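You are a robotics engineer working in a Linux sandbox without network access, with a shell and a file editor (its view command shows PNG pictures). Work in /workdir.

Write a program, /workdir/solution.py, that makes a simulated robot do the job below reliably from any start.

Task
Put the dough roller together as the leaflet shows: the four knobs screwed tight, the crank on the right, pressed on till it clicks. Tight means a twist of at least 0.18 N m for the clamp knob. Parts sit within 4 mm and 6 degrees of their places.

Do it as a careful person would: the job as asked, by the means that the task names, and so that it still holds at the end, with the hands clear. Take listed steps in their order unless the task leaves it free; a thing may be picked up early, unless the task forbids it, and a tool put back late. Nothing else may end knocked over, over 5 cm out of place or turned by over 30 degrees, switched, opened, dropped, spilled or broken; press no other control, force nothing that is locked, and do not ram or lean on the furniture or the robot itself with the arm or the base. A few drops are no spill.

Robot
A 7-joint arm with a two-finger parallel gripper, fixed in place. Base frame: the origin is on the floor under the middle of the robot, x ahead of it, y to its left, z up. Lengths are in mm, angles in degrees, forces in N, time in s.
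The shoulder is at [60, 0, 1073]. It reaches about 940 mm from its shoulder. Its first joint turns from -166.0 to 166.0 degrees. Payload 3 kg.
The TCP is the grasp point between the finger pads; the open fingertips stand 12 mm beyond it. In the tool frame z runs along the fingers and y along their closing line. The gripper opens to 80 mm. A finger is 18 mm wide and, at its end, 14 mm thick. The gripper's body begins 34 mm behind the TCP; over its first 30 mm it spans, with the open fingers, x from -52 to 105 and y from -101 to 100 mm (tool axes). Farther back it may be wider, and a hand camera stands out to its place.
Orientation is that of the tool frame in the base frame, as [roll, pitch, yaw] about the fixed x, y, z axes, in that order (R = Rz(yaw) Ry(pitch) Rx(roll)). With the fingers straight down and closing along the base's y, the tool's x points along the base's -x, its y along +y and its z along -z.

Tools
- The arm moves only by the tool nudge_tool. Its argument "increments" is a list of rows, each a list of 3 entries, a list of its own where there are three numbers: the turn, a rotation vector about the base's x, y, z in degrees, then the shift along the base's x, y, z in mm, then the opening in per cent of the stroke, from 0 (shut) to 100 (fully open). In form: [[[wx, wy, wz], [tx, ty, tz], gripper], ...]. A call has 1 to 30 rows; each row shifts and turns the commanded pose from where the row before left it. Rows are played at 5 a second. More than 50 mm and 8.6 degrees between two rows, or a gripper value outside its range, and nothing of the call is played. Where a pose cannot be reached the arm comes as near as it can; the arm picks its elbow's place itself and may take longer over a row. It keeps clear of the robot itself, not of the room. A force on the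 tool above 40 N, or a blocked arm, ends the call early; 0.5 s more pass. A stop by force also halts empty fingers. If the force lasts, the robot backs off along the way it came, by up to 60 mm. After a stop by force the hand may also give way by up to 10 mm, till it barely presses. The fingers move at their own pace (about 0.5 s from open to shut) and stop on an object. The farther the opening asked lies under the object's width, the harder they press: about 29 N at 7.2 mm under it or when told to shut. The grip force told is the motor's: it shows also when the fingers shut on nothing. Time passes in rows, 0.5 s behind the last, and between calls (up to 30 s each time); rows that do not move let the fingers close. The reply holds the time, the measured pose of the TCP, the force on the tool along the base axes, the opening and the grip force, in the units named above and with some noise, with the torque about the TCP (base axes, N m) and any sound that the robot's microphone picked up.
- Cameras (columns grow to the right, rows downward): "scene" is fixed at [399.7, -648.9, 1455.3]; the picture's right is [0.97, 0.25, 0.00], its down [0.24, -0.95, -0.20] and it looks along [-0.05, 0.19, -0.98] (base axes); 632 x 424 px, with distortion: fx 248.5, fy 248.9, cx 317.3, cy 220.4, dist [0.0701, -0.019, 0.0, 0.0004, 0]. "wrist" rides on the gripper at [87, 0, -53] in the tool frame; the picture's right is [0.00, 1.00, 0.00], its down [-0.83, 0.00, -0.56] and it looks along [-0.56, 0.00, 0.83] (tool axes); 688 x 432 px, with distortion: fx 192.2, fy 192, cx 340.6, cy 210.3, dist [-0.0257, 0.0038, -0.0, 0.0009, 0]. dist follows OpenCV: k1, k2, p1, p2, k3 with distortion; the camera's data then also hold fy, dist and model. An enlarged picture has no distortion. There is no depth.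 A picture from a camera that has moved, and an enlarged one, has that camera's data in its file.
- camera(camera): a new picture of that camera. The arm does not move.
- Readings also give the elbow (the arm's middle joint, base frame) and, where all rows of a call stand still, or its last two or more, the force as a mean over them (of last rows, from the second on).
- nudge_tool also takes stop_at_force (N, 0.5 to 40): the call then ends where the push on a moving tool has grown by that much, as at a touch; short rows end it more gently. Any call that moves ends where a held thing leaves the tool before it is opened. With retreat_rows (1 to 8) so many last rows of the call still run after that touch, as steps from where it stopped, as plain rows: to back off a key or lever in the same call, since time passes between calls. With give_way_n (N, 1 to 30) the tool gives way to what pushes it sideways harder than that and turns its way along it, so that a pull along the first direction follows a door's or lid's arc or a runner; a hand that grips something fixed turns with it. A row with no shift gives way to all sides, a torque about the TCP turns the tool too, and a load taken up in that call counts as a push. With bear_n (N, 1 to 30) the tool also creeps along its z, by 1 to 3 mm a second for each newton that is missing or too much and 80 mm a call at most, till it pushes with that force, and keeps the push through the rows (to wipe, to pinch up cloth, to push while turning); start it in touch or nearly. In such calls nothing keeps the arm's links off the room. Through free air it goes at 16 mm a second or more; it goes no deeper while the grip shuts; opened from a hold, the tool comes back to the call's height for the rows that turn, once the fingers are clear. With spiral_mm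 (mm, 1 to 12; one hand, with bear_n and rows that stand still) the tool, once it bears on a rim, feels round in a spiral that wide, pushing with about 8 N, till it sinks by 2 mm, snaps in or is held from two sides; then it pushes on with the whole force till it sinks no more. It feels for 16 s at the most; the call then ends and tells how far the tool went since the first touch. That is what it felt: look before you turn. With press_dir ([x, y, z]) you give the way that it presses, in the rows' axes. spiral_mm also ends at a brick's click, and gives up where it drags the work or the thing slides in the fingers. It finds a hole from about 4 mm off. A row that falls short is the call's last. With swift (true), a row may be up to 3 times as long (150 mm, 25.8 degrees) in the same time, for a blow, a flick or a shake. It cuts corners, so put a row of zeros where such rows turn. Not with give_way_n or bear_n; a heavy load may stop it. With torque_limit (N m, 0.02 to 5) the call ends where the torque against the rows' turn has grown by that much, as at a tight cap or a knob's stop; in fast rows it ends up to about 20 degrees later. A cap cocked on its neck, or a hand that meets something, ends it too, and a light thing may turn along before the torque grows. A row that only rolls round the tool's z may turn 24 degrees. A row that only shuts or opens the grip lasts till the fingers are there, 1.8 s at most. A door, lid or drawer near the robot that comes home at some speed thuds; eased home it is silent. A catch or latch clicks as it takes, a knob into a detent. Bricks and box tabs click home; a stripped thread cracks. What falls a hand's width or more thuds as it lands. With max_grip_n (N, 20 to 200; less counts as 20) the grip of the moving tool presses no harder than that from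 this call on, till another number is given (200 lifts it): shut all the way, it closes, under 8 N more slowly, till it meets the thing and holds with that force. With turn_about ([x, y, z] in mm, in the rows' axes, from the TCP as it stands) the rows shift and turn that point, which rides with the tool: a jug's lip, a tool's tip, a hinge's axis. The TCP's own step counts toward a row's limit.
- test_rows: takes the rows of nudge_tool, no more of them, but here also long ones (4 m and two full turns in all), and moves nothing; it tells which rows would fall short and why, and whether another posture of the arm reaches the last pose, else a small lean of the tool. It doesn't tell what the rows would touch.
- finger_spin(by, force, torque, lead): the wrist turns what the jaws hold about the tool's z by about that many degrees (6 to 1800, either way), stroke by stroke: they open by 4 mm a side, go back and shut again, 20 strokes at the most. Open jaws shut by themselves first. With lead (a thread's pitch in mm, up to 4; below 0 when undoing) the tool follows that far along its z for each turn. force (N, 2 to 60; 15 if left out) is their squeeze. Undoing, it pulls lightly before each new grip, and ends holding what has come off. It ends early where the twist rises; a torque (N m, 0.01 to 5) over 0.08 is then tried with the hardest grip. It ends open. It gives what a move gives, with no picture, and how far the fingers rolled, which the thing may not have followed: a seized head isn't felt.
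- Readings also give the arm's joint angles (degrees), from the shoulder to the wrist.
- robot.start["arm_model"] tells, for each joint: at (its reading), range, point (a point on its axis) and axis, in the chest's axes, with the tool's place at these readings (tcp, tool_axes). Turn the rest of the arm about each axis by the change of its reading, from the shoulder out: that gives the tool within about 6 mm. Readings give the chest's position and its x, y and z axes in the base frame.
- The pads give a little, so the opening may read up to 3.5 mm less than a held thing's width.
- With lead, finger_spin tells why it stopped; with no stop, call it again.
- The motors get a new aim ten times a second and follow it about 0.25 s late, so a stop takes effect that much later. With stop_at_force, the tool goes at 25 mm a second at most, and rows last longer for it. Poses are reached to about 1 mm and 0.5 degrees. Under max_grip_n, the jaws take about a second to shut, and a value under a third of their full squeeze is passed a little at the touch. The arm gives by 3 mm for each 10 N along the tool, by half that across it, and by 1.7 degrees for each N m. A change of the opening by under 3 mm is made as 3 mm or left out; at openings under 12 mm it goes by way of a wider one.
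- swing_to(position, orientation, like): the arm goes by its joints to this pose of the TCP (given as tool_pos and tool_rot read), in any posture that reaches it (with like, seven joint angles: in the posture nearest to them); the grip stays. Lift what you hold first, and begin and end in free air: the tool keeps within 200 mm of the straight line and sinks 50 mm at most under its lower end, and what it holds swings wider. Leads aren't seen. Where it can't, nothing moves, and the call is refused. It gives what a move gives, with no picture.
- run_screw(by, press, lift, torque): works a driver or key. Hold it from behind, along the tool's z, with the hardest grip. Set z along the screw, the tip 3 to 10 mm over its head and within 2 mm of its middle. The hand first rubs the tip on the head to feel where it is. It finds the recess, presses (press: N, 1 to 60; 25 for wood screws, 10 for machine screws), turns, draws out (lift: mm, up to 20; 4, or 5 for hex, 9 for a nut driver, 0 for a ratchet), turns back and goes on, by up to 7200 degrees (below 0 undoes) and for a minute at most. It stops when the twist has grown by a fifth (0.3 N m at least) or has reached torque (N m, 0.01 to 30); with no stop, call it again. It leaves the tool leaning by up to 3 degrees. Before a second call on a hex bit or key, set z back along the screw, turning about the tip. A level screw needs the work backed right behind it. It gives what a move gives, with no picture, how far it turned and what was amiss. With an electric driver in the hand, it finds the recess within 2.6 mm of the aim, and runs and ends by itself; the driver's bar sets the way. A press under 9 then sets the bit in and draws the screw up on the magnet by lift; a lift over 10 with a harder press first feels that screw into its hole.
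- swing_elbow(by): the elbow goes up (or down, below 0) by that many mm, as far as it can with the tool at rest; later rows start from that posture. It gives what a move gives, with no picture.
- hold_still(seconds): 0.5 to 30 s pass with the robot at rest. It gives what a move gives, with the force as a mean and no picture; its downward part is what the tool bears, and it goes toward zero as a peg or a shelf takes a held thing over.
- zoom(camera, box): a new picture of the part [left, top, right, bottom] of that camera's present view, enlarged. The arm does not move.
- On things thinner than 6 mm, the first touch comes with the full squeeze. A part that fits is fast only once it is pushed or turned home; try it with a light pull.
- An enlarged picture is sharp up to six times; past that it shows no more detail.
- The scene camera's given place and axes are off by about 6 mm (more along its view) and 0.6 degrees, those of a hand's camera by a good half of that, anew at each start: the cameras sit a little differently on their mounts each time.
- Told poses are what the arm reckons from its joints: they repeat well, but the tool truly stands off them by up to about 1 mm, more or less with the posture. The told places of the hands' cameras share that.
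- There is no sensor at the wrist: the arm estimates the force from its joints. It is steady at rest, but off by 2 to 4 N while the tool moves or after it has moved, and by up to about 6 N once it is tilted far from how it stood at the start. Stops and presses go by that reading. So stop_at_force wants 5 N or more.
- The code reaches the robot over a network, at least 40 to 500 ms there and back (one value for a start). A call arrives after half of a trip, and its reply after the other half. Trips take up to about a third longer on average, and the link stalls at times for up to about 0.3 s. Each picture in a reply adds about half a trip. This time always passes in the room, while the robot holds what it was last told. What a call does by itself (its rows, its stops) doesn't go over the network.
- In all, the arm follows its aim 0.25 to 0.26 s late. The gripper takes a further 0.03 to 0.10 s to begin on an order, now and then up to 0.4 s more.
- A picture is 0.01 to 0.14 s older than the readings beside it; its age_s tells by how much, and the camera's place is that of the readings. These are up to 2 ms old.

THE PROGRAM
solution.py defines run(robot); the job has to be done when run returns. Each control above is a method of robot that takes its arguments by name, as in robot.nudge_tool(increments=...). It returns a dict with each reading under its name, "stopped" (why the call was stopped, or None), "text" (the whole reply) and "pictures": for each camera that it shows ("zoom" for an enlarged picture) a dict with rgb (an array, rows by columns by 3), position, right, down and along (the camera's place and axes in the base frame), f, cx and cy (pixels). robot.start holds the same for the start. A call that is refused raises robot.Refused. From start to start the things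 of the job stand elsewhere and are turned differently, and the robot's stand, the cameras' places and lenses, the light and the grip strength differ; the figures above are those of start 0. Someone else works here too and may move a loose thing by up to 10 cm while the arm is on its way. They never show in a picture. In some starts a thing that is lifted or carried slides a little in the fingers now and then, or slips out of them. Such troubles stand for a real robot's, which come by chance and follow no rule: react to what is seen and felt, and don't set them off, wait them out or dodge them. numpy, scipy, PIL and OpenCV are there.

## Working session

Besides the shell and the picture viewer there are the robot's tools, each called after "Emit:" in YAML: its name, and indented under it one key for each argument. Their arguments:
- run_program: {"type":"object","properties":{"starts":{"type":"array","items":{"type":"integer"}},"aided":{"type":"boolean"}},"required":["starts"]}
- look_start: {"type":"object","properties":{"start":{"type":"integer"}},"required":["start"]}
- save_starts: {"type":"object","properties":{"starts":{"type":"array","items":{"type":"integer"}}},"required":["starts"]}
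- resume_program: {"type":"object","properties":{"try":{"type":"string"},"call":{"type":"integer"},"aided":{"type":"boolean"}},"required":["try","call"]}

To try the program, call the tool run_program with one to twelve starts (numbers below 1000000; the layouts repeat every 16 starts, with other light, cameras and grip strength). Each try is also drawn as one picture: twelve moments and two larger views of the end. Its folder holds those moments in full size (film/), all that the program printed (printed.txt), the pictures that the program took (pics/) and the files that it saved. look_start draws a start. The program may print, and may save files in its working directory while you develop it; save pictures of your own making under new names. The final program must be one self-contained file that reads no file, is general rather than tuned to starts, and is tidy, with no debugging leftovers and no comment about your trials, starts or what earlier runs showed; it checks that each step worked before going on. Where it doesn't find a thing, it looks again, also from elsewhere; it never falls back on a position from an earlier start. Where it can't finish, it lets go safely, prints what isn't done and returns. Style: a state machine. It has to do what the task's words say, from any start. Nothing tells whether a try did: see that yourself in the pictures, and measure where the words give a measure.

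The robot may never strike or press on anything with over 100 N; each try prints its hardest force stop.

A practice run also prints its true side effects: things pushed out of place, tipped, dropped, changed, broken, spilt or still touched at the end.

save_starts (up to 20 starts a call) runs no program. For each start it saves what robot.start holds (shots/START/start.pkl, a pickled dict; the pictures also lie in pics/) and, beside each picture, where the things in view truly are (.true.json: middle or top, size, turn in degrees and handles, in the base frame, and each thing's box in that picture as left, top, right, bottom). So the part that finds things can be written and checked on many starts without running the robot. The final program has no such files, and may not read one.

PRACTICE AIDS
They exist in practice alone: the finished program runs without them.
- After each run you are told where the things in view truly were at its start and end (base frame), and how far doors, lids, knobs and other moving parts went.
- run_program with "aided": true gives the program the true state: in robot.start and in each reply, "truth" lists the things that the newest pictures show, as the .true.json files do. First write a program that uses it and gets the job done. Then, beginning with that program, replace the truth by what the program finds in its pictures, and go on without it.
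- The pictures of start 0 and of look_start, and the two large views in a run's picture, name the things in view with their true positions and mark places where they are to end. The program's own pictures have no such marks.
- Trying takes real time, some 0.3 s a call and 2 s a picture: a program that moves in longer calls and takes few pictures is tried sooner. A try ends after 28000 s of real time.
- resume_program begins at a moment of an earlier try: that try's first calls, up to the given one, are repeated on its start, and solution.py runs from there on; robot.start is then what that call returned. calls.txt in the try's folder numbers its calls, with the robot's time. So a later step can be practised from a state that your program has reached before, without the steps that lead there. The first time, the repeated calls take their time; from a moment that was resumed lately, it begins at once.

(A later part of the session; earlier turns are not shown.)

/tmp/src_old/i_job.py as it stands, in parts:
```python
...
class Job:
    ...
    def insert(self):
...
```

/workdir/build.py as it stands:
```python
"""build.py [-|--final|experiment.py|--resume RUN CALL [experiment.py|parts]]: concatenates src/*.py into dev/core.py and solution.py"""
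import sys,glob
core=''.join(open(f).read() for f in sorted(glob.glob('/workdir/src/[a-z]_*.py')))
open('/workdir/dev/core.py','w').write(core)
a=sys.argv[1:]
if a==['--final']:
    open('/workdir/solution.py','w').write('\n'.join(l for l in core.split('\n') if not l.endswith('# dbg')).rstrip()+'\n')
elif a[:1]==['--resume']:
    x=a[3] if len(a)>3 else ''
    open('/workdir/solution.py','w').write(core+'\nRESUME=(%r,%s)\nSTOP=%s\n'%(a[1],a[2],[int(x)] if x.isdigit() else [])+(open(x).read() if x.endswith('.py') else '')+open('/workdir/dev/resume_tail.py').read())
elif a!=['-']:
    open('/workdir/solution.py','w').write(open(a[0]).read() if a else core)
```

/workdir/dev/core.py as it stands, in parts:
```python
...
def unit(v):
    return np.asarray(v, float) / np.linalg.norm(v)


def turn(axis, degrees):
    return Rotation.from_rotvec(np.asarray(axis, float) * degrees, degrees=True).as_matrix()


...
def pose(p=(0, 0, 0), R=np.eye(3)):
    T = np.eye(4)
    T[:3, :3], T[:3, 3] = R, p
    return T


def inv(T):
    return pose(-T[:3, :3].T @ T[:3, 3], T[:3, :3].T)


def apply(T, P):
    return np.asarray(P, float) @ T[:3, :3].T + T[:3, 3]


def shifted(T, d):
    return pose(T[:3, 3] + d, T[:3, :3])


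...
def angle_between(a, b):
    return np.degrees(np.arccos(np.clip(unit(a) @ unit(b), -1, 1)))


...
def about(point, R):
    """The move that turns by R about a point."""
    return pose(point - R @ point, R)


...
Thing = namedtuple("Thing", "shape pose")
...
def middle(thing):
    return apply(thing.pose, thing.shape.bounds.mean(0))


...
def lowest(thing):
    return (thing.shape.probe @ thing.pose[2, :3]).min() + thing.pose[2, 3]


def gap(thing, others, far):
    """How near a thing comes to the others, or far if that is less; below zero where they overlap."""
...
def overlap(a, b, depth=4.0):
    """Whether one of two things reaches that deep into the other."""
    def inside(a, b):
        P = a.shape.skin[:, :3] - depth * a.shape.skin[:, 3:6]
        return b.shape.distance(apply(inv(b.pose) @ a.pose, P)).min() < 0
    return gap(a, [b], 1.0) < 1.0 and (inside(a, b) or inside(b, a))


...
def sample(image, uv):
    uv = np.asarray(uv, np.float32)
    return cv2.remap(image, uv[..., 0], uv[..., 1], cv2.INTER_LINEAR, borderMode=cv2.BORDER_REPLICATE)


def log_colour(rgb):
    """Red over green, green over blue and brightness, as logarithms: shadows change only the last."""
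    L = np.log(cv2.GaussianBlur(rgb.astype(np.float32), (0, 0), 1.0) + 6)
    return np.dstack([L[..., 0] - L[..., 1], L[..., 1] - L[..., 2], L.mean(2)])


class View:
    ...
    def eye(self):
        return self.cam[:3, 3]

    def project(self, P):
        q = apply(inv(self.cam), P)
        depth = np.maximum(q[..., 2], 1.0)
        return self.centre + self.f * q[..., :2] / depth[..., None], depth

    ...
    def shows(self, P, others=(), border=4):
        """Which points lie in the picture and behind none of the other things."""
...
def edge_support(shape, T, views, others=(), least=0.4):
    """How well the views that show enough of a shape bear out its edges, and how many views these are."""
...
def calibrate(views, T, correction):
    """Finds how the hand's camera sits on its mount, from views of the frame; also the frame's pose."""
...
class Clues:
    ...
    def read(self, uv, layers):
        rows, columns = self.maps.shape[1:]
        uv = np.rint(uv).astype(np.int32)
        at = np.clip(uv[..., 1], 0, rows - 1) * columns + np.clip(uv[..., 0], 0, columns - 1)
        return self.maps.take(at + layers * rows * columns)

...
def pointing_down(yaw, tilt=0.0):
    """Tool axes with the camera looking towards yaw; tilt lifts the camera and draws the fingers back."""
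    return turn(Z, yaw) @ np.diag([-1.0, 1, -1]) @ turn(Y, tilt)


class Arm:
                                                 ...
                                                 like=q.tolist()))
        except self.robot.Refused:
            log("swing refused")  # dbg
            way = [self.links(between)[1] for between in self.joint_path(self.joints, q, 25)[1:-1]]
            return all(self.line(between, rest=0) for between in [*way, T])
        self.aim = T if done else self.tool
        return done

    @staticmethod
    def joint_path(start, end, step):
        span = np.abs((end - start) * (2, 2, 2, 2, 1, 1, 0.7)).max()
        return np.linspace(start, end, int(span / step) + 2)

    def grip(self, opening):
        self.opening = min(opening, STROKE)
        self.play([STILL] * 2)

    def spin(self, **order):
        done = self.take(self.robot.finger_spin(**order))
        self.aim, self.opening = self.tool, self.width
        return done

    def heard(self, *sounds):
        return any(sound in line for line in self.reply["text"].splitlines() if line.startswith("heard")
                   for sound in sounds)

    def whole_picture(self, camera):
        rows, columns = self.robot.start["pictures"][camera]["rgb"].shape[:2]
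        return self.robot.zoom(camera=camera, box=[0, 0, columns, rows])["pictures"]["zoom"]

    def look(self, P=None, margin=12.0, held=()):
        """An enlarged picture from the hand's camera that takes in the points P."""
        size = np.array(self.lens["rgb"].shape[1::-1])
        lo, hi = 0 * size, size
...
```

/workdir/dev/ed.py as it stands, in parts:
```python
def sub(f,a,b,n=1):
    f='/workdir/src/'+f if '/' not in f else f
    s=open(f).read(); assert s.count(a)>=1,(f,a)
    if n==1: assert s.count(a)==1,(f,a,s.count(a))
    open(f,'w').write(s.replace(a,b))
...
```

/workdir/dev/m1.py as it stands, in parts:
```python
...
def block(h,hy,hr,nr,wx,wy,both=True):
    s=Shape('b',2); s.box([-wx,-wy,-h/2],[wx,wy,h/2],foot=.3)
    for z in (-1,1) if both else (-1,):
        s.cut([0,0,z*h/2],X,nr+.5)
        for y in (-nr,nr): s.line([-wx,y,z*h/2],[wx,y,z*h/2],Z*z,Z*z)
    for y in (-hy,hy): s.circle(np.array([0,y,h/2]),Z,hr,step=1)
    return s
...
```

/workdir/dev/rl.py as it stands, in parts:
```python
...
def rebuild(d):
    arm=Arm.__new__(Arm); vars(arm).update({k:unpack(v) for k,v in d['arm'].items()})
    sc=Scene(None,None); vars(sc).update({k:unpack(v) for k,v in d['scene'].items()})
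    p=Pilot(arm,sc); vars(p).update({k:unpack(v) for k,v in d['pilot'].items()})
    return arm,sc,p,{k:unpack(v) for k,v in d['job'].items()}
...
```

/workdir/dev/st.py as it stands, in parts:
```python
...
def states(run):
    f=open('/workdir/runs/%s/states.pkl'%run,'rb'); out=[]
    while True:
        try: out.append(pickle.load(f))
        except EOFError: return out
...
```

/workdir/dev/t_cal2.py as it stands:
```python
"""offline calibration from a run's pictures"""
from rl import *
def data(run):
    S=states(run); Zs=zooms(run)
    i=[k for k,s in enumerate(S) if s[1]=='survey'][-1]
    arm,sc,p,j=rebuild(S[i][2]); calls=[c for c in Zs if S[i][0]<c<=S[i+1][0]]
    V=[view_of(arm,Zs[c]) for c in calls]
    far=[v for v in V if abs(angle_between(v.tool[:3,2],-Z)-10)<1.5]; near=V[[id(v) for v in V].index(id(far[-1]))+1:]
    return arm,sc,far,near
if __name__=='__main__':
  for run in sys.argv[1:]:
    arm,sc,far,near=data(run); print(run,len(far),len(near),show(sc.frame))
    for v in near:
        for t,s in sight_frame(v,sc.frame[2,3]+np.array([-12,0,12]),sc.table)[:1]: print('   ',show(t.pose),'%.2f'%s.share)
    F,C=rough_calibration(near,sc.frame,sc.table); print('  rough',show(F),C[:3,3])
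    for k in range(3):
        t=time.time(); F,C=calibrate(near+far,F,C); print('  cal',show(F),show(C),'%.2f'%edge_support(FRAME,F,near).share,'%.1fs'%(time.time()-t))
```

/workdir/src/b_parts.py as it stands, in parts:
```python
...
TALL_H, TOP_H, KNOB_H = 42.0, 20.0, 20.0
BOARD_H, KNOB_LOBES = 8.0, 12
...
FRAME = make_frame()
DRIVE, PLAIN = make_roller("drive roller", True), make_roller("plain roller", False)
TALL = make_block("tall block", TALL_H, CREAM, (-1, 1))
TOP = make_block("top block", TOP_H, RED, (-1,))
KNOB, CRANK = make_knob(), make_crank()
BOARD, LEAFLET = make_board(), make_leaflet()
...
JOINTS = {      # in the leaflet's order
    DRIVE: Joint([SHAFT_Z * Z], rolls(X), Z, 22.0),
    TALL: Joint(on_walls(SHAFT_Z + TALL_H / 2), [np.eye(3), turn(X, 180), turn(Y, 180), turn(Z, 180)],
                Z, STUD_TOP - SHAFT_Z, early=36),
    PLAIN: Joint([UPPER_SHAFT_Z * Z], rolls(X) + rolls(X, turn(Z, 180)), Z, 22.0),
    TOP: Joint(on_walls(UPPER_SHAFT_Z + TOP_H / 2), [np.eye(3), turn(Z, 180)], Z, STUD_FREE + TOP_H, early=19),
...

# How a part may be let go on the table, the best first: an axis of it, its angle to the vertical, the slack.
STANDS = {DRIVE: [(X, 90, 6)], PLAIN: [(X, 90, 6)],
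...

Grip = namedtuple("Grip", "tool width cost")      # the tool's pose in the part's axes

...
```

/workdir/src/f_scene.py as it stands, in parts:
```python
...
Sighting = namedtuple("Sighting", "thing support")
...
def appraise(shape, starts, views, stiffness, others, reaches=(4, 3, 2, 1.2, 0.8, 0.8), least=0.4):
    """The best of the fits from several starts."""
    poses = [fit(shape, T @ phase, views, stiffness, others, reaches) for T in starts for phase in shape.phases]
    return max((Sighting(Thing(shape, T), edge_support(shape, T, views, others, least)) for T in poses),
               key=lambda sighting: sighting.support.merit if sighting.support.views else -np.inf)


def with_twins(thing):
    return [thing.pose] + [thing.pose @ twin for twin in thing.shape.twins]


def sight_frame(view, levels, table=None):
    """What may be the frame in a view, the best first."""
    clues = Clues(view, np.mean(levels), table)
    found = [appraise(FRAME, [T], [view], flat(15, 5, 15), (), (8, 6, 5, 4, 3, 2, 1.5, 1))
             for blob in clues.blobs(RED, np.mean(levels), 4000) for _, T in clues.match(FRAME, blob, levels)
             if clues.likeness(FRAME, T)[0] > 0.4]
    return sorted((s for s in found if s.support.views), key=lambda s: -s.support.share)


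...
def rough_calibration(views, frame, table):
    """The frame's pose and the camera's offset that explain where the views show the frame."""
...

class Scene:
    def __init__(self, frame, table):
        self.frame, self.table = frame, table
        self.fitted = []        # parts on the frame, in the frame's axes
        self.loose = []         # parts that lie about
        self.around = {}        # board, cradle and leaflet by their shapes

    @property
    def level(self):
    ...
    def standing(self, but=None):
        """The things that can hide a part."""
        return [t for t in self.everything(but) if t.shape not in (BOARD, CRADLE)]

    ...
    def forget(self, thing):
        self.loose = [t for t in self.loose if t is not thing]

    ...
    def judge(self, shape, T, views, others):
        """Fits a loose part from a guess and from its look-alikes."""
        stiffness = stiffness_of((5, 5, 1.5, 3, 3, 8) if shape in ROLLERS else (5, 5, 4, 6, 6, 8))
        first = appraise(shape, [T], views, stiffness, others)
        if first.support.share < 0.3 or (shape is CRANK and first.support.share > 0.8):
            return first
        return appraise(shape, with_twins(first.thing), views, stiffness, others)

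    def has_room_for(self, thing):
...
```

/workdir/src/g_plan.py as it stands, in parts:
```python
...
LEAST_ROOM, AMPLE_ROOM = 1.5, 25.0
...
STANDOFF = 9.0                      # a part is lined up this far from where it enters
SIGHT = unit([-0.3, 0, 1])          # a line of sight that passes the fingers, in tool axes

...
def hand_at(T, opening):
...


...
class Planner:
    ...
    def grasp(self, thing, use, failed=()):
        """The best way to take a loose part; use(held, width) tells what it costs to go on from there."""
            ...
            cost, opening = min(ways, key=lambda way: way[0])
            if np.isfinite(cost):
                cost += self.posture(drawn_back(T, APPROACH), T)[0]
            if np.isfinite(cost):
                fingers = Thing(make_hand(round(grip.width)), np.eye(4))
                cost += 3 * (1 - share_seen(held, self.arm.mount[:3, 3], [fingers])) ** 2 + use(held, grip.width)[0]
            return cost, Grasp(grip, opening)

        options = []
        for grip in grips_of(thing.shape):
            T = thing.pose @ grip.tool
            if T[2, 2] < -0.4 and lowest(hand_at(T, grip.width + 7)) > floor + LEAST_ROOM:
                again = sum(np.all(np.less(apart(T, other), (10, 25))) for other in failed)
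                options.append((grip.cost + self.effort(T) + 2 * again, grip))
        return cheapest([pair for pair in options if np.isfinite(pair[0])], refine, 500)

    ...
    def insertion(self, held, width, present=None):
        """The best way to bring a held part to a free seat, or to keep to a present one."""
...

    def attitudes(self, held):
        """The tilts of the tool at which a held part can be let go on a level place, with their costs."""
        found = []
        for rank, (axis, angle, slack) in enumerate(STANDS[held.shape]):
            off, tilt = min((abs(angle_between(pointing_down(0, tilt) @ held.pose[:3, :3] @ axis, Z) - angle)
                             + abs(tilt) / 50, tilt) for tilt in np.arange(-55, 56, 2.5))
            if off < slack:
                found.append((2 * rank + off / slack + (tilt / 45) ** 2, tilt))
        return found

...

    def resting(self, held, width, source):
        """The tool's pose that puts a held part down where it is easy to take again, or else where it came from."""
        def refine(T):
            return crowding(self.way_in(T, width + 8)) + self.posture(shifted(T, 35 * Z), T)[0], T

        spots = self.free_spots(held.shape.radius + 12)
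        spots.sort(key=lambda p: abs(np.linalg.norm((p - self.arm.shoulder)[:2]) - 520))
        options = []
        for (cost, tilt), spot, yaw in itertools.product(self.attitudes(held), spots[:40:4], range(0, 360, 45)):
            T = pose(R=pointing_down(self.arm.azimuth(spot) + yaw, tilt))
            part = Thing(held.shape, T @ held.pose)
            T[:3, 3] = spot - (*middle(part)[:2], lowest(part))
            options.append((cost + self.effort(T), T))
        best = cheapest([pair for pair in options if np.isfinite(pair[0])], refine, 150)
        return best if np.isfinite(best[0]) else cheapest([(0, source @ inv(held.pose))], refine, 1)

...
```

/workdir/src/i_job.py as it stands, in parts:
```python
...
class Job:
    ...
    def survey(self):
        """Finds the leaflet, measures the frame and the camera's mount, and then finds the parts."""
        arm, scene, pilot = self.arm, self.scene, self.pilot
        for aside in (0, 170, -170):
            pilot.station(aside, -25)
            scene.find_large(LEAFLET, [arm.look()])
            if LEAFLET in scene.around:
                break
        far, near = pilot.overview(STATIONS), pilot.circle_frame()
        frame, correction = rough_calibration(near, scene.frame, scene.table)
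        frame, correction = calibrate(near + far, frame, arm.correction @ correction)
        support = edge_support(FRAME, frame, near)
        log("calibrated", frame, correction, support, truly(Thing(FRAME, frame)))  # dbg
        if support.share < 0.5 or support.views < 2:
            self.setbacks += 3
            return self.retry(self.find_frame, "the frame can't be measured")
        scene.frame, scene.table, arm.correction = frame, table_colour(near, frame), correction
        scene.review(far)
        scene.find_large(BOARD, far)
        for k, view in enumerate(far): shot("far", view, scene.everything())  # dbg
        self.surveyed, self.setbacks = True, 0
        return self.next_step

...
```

```bash
cd /workdir; python3 - <<'EOF'
import sys; sys.path.insert(0,'dev')
from ed import sub,between
f='src/f_scene.py'
sub(f,'''def sight_frame(''','''def right_way_up(block, views, others):
    """A top block, turned over if need be: its upper face is grooved if the shade varies in the middle of it."""
    side = np.sign(block.pose[2, 2])
    P = apply(block.pose, [(x, y, side * TOP_H / 2) for x in (-3, 0, 3) for y in range(-19, 20)])
    grooved = 0.0
    for view in views:
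        if angle_between(view.eye - P.mean(0), side * block.pose[:3, 2]) < 58 and view.shows(P, others).all():
            light = sample(log_colour(view.rgb), view.project(P)[0].reshape(3, -1, 2))[..., 2].mean(0)
            steps = np.abs(np.diff(light))
            grooved += min(2 * steps[10:-10].sum() - steps.sum(), 1.2) - 0.6
    return Thing(TOP, with_twins(block)[int(grooved * side > 0)])


def sight_frame(''')
sub(f,'''        return appraise(shape, with_twins(first.thing), views, stiffness, others)
''','''        thing, support = appraise(shape, with_twins(first.thing), views, stiffness, others)
        if shape is TOP and abs(thing.pose[2, 2]) > 0.8:
            thing = right_way_up(thing, views, others)
        return Sighting(thing, support)
''')
f='src/b_parts.py'
s=open(f).read(); a=s.index('# How a part may be let go'); b=s.index('Grip = namedtuple')
open(f,'w').write(s[:a]+'''# How a part may be let go on the table: an axis of it, its angle to the vertical, the slack, the work that this leaves.
STANDS = {DRIVE: [(X, 90, 6, 0)], PLAIN: [(X, 90, 6, 0)],
          TALL: [(Z, 0, 10, 0), (Z, 180, 10, 0), (X, 0, 25, 5), (X, 180, 25, 5), (Y, 0, 4, 7), (Y, 180, 4, 7)],
          TOP: [(Z, 0, 20, 0), (X, 0, 28, 5), (X, 180, 28, 5), (Y, 0, 4, 10), (Y, 180, 4, 10), (Z, 180, 20, 22)],
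          KNOB: [(Z, 0, 22, 0), (Z, 90, 16, 5), (Z, 180, 25, 22)],
          CRANK: [(Y, 0, 16, 0), (Y, 180, 16, 2)]}

'''+s[b:])
f='src/g_plan.py'
s=open(f).read(); a=s.index('    def attitudes(self'); b=s.index('    def resting(')
open(f,'w').write(s[:a]+'''    @staticmethod
    def attitudes(held, width):
        """How a held part can be let go on a level place: the cost, the tool's tilt and how far the part drops."""
        tilts = np.arange(-55, 56, 2.5)
        ups = np.outer(np.sin(np.radians(tilts)), X) - np.outer(np.cos(np.radians(tilts)), Z)
        part, hand = ((apply(T, shape.probe) @ ups.T).min(0) for shape, T in (held, hand_at(np.eye(4), width + 8)))
        drops, found = np.maximum(0, part - hand + LEAST_ROOM + 1), []
        for axis, angle, slack, work in STANDS[held.shape]:
            off = np.abs(np.degrees(np.arccos(np.clip(ups @ held.pose[:3, :3] @ axis, -1, 1))) - angle)
            costs = work + 3 * off / slack + (tilts / 45) ** 2 + drops / 2
            found += sorted(np.c_[costs, tilts, drops][(off < slack) & (drops < MAX_DROP)].tolist())[:1]
        return found

    def easing(self, held, width):
        """The cost of putting a held part down, wherever that may be."""
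        return min(self.attitudes(held, width), default=[np.inf])

'''+s[b:])
sub(f,'''        options = []
        for (cost, tilt), spot, yaw in itertools.product(self.attitudes(held), spots[:40:4], range(0, 360, 45)):
''','''        attitudes, options = self.attitudes(held, width), []
        for (cost, tilt, drop), spot, yaw in itertools.product(attitudes, spots[:40:4], range(0, 360, 45)):
''')
sub(f,'(*middle(part)[:2], lowest(part))','(*middle(part)[:2], lowest(part) - drop)')
sub(f,'''SIGHT = unit''','''MAX_DROP = 14.0                     # a part is let go so high at most, if the hand reaches below it
SIGHT = unit''')
f='src/i_job.py'
sub(f,'''        frame, correction = calibrate(near + far, frame, arm.correction @ correction)
        support = edge_support(FRAME, frame, near)
''','''        support, frame, correction = best_calibration(near, far, [(frame, arm.correction @ correction),
                                                                  (scene.frame, np.eye(4))])
''')
sub(f,'if support.share < 0.5 or support.views < 2:','if support.share < 0.72 - 0.02 * self.setbacks or support.views < 2:')
sub('src/f_scene.py','''class Scene:''','''def best_calibration(near, far, guesses):
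    """Calibrates from each guess of the frame and the correction; the best support, frame and correction."""
    results = []
    for frame, correction in guesses:
        for _ in range(4):
            frame, correction = calibrate(near + far, frame, correction)
        results.append((edge_support(FRAME, frame, near), frame, correction))
    support, frame, correction = max(results, key=lambda result: result[0].merit)
    return support, *calibrate(near + far, frame, correction)


class Scene:''')
EOF
python3 build.py -; cd dev; python3 - <<'EOF'
from t_cal2 import *
print(pointing_down(0,30)[2], np.sin(np.radians(30)),-np.cos(np.radians(30)))
rng=np.random.default_rng(0)
for run in ('046_start49','046_start53','046_start50','046_start54'):
    arm,sc,far,near=data(run); F,C=rough_calibration(near,sc.frame,sc.table)
    out=[]
    for g in [(F,C),(sc.frame,np.eye(4))]+[(shifted(sc.frame,rng.normal(0,5,3)),np.eye(4)) for _ in range(5)]:
        s,f,c=best_calibration(near,far,[g]); out.append('%.2f z%.1f'%(s.share,f[2,3]))
    print(run,out)
EOF
cat > t_mc.py <<'EOF'
"""t_mc.py shape-name n seed: regrasp chains from random rests, with slides"""
from rl import *
name,n,seed=sys.argv[1],int(sys.argv[2]),int(sys.argv[3]); rng=np.random.default_rng(seed)
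shape={s.name.split()[0]:s for s in JOINTS}[name]
runs=[os.path.basename(os.path.dirname(f)) for f in sorted(glob.glob('/workdir/runs/03[29]*/states.pkl'))]
def floor(sc,p):
    b=sc.around.get(BOARD); q=apply(inv(b.pose),p)
    return sc.level+(BOARD_H if abs(q[0])<105 and abs(q[1])<125 else 0)
def settle(sc,t):
    if t.shape is not CRANK:
        axis,angle,*_=min(STANDS[t.shape],key=lambda s:abs(angle_between(t.pose[:3,:3]@s[0],Z)-s[1]))
        a=t.pose[:3,:3]@axis; k=np.cross(Z,a)
        if np.linalg.norm(k)>1e-6: t=Thing(t.shape,about(middle(t),turn(unit(k),angle-angle_between(a,Z)))@t.pose)
    return Thing(t.shape,shifted(t.pose,(floor(sc,middle(t))-lowest(t))*Z))
def label(t):
    k=np.argmax(np.abs(t.pose[2,:3])); return '+-'[int(t.pose[2,k]<0)]+'xyz'[k]
for i in range(n):
    run=runs[rng.integers(len(runs))]
    S=[s for s in states(run) if s[1]=='pick' and s[2]['job']['shape'][1]==shape.name]
    arm,sc,p,j=rebuild(S[rng.integers(len(S))][2]); P=p.plan
    old=min(sc.loose,key=lambda t:np.linalg.norm(middle(t)-middle(j['part']))); sc.forget(old)
    R,h,_=shape.rests[i%len(shape.rests)]
    while True:
        t=settle(sc,Thing(shape,pose(middle(old)+rng.uniform(-70,70,3),turn(Z,rng.uniform(0,360))@R)))
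        if gap(t,sc.standing(),5)>1 and not overlap(t,sc.around[BOARD],1): break
    out=[]; t0=time.time(); failed=[]
    for k in range(7):
        sc.loose.append(t); out.append(label(t))
        c,g=P.grasp(t,P.insertion)
        if not g: c,g=P.grasp(t,P.easing)
        if not g: out.append('NOGRASP gap %.0f'%gap(t,sc.standing(t),30)); break
        sc.forget(t); H=inv(g.grip.tool); out.append('(w%d l%.0f)'%(g.grip.width,angle_between((t.pose@g.grip.tool)[:3,2],-Z)))
        if rng.random()<0.3: H=pose(rng.uniform(-7,7,3)*(1,0,1),turn(Y,rng.uniform(-10,10)))@H; out.append('slid')
        held=Thing(shape,H)
        if P.insertion(held,g.grip.width)[1]: out.append('OK'); break
        c,T=P.resting(held,g.grip.width,t.pose)
        if T is None: out.append('NOPLACE'); break
        t=Thing(shape,T@H); d=lowest(t)-floor(sc,middle(t))
        if d>1: out.append('d%.0f'%d)
        t=settle(sc,t)
    else: out.append('ENDLESS')
    print(name,run[-2:],'%.0fs'%(time.time()-t0),' '.join(out),flush=True)
EOF
export OMP_NUM_THREADS=1 OPENBLAS_NUM_THREADS=1; (timeout 500 python3 t_mc.py top 16 1 > /tmp/a.txt 2>&1 & timeout 500 python3 t_mc.py knob 15 1 > /tmp/b.txt 2>&1; wait); cat /tmp/a.txt /tmp/b.txt
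```

```text
[ 0.5  0.  -0.9] 0.49999999999999994 -0.8660254037844387
046_start49 ['0.89 z740.0', '0.89 z740.0', '0.89 z740.0', '0.89 z740.0', '0.89 z740.0', '0.89 z740.0', '0.56 z740.0']
046_start53 ['0.86 z740.8', '0.86 z740.8', '0.86 z740.8', '0.86 z740.8', '0.86 z740.8', '0.86 z740.8', '0.86 z740.8']
046_start50 ['0.89 z740.1', '0.89 z740.1', '0.89 z740.1', '0.89 z740.1', '0.89 z740.1', '0.39 z760.9', '0.89 z740.1']
046_start54 ['0.86 z739.9', '0.86 z739.9', '0.50 z740.0', '0.86 z739.9', '0.86 z740.0', '0.50 z740.1', '0.41 z741.4']
top 31 4s +z (w16 l0) OK
top 28 1s -x (w76 l45) OK
top 37 3s +y (w16 l30) OK
top 38 11s -z (w76 l30) -x (w20 l0) -x (w20 l0) -x (w20 l0) -x (w20 l0) slid -x (w76 l45) OK
top 31 2s +z (w16 l0) OK
top 36 2s -x (w76 l0) slid -x (w76 l30) slid OK
top 38 15s +y (w20 l30) slid +x (w76 l0) +x (w20 l0) slid +x (w76 l45) OK
top 31 6s -z (w76 l30) -x (w76 l30) OK
top 38 7s +z (w16 l0) slid +z (w16 l0) slid +z (w16 l0) OK
top 31 2s -x (w20 l0) slid -x (w76 l30) OK
top 38 4s +y (w16 l30) OK
top 29 12s -z (w76 l15) -x (w20 l0) -x (w20 l0) slid -x (w20 l0) -x (w76 l30) slid -x (w76 l30) OK
top 39 1s +z (w76 l0) OK
top 33 1s -x (w76 l30) OK
top 34 9s +y (w20 l30) -x (w76 l30) slid OK
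top 38 13s -z (w76 l30) +x (w20 l0) slid +x (w20 l0) +x (w20 l0) +x (w20 l0) slid +x (w20 l0) slid +x (w76 l45) OK
knob 31 0s +z (w25 l0) slid OK
knob 24 11s -z (w25 l0) slid -z (w25 l0) -z (w25 l0) -z (w25 l0) -z (w25 l0) slid -z (w25 l0) -z (w25 l0) ENDLESS
knob 29 1s -x (w25 l45) slid OK
knob 29 0s +z (w25 l0) OK
knob 24 12s -z (w25 l0) slid -z (w25 l0) slid -z (w25 l0) slid -z (w25 l0) slid -z (w25 l0) slid -z (w25 l0) -z (w25 l0) slid ENDLESS
knob 36 1s -x (w25 l45) slid OK
knob 33 0s +z (w25 l0) OK
knob 38 10s -z (w25 l0) slid -z (w25 l0) slid d3 -z (w25 l0) -z (w25 l0) -z (w25 l0) -z (w25 l0) -z (w25 l0) ENDLESS
knob 35 1s -x (w25 l45) slid OK
knob 26 0s +z (w25 l0) OK
knob 39 14s -z (w25 l0) slid d1 -z (w25 l0) -z (w25 l0) slid d2 -z (w25 l0) slid -z (w25 l0) -z (w25 l0) -z (w25 l0) ENDLESS
knob 21 1s -x (w25 l45) OK
knob 39 0s +z (w25 l0) OK
knob 29 11s -z (w25 l0) slid d2 -z (w25 l0) slid d1 -z (w25 l0) -z (w25 l0) -z (w25 l0) -z (w25 l0) -z (w25 l0) ENDLESS
knob 30 1s -x (w25 l45) slid OK
```

```bash
cd /workdir; ls; ls src dev runs | head -150; wc -l src/*; cat build.py
```

```text
build.py
dev
mont.py
pics
runs
shots
solution.py
src
start0
dev:
__pycache__
cal.pkl
cal2.pkl
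core.py
crank.pkl
data.py
e1.py
e10.py
e11.py
e2.py
e3.py
e4.py
e5.py
e6.py
e7.py
e8.py
e9.py
ed.py
explore.py
final_v1.py
final_v2.py
final_v3.py
handview.py
lg.sh
lint.py
m.py
m1.py
m2.py
m3.py
meas.py
par.sh
resume_tail.py
rl.py
scene16.pkl
scene17.pkl
scene18.pkl
scene19.pkl
scene20.pkl
scene21.pkl
scene22.pkl
scene23.pkl
scene24.pkl
scene25.pkl
scene26.pkl
scene27.pkl
scene28.pkl
scene29.pkl
scene30.pkl
scene31.pkl
spins.py
st.py
sum.sh
t1.py
t_cal0.py
t_cal1.py
t_cal2.py
t_col0.py
t_col1.py
t_det.py
t_far.py
t_frame.py
t_groove.py
t_ik.py
t_knob.py
t_knob2.py
t_leaf.py
t_leaf0.py
t_mc.py
t_near.py
t_plan.py
t_roll.py
t_roll2.py
t_roll3.py
t_seek.py
t_surv.py
x1.py
x2.py
x3.py
x4.py
x5.py
x6.py
xlib.py

runs:
001_start0
003_start0
004_start6
005_start10
006_start10
007_start1
008_start5
009_start5
010_start16
010_start17
010_start18
010_start19
010_start20
010_start21
010_start22
010_start23
011_start24
011_start25
011_start26
011_start27
011_start28
011_start29
011_start30
011_start31
012_start21
013_start21
014_start21
015_start21
016_start21
017_start21
018_start21
019_start21
020_start21
021_start16
021_start21
022_start21
023_start21
024_start21
025_start16
025_start17
025_start19
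025_start22
025_start25
025_start29
026_start16
026_start17
026_start18
026_start19
026_start20
026_start22
026_start23
026_start25
027_start20
028_start22
029_start22
030_start23
031_start23
032_start21
032_start24
032_start26
032_start27
032_start28
032_start29
032_start30
032_start31
   284 src/a_geometry.py
   299 src/b_parts.py
   183 src/c_vision.py
   137 src/d_search.py
   208 src/e_arm.py
   224 src/f_scene.py
   225 src/g_plan.py
   169 src/h_pilot.py
   480 src/i_job.py
    66 src/z_debug.py
  2275 total
"""build.py [-|--final|experiment.py|--resume RUN CALL [experiment.py|parts]]: concatenates src/*.py into dev/core.py and solution.py"""
import sys,glob
core=''.join(open(f).read() for f in sorted(glob.glob('/workdir/src/[a-z]_*.py')))
open('/workdir/dev/core.py','w').write(core)
a=sys.argv[1:]
if a==['--final']:
    open('/workdir/solution.py','w').write('\n'.join(l for l in core.split('\n') if not l.endswith('# dbg')).rstrip()+'\n')
elif a[:1]==['--resume']:
    x=a[3] if len(a)>3 else ''
    open('/workdir/solution.py','w').write(core+'\nRESUME=(%r,%s)\nSTOP=%s\n'%(a[1],a[2],[int(x)] if x.isdigit() else [])+(open(x).read() if x.endswith('.py') else '')+open('/workdir/dev/resume_tail.py').read())
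elif a!=['-']:
    open('/workdir/solution.py','w').write(open(a[0]).read() if a else core)
```

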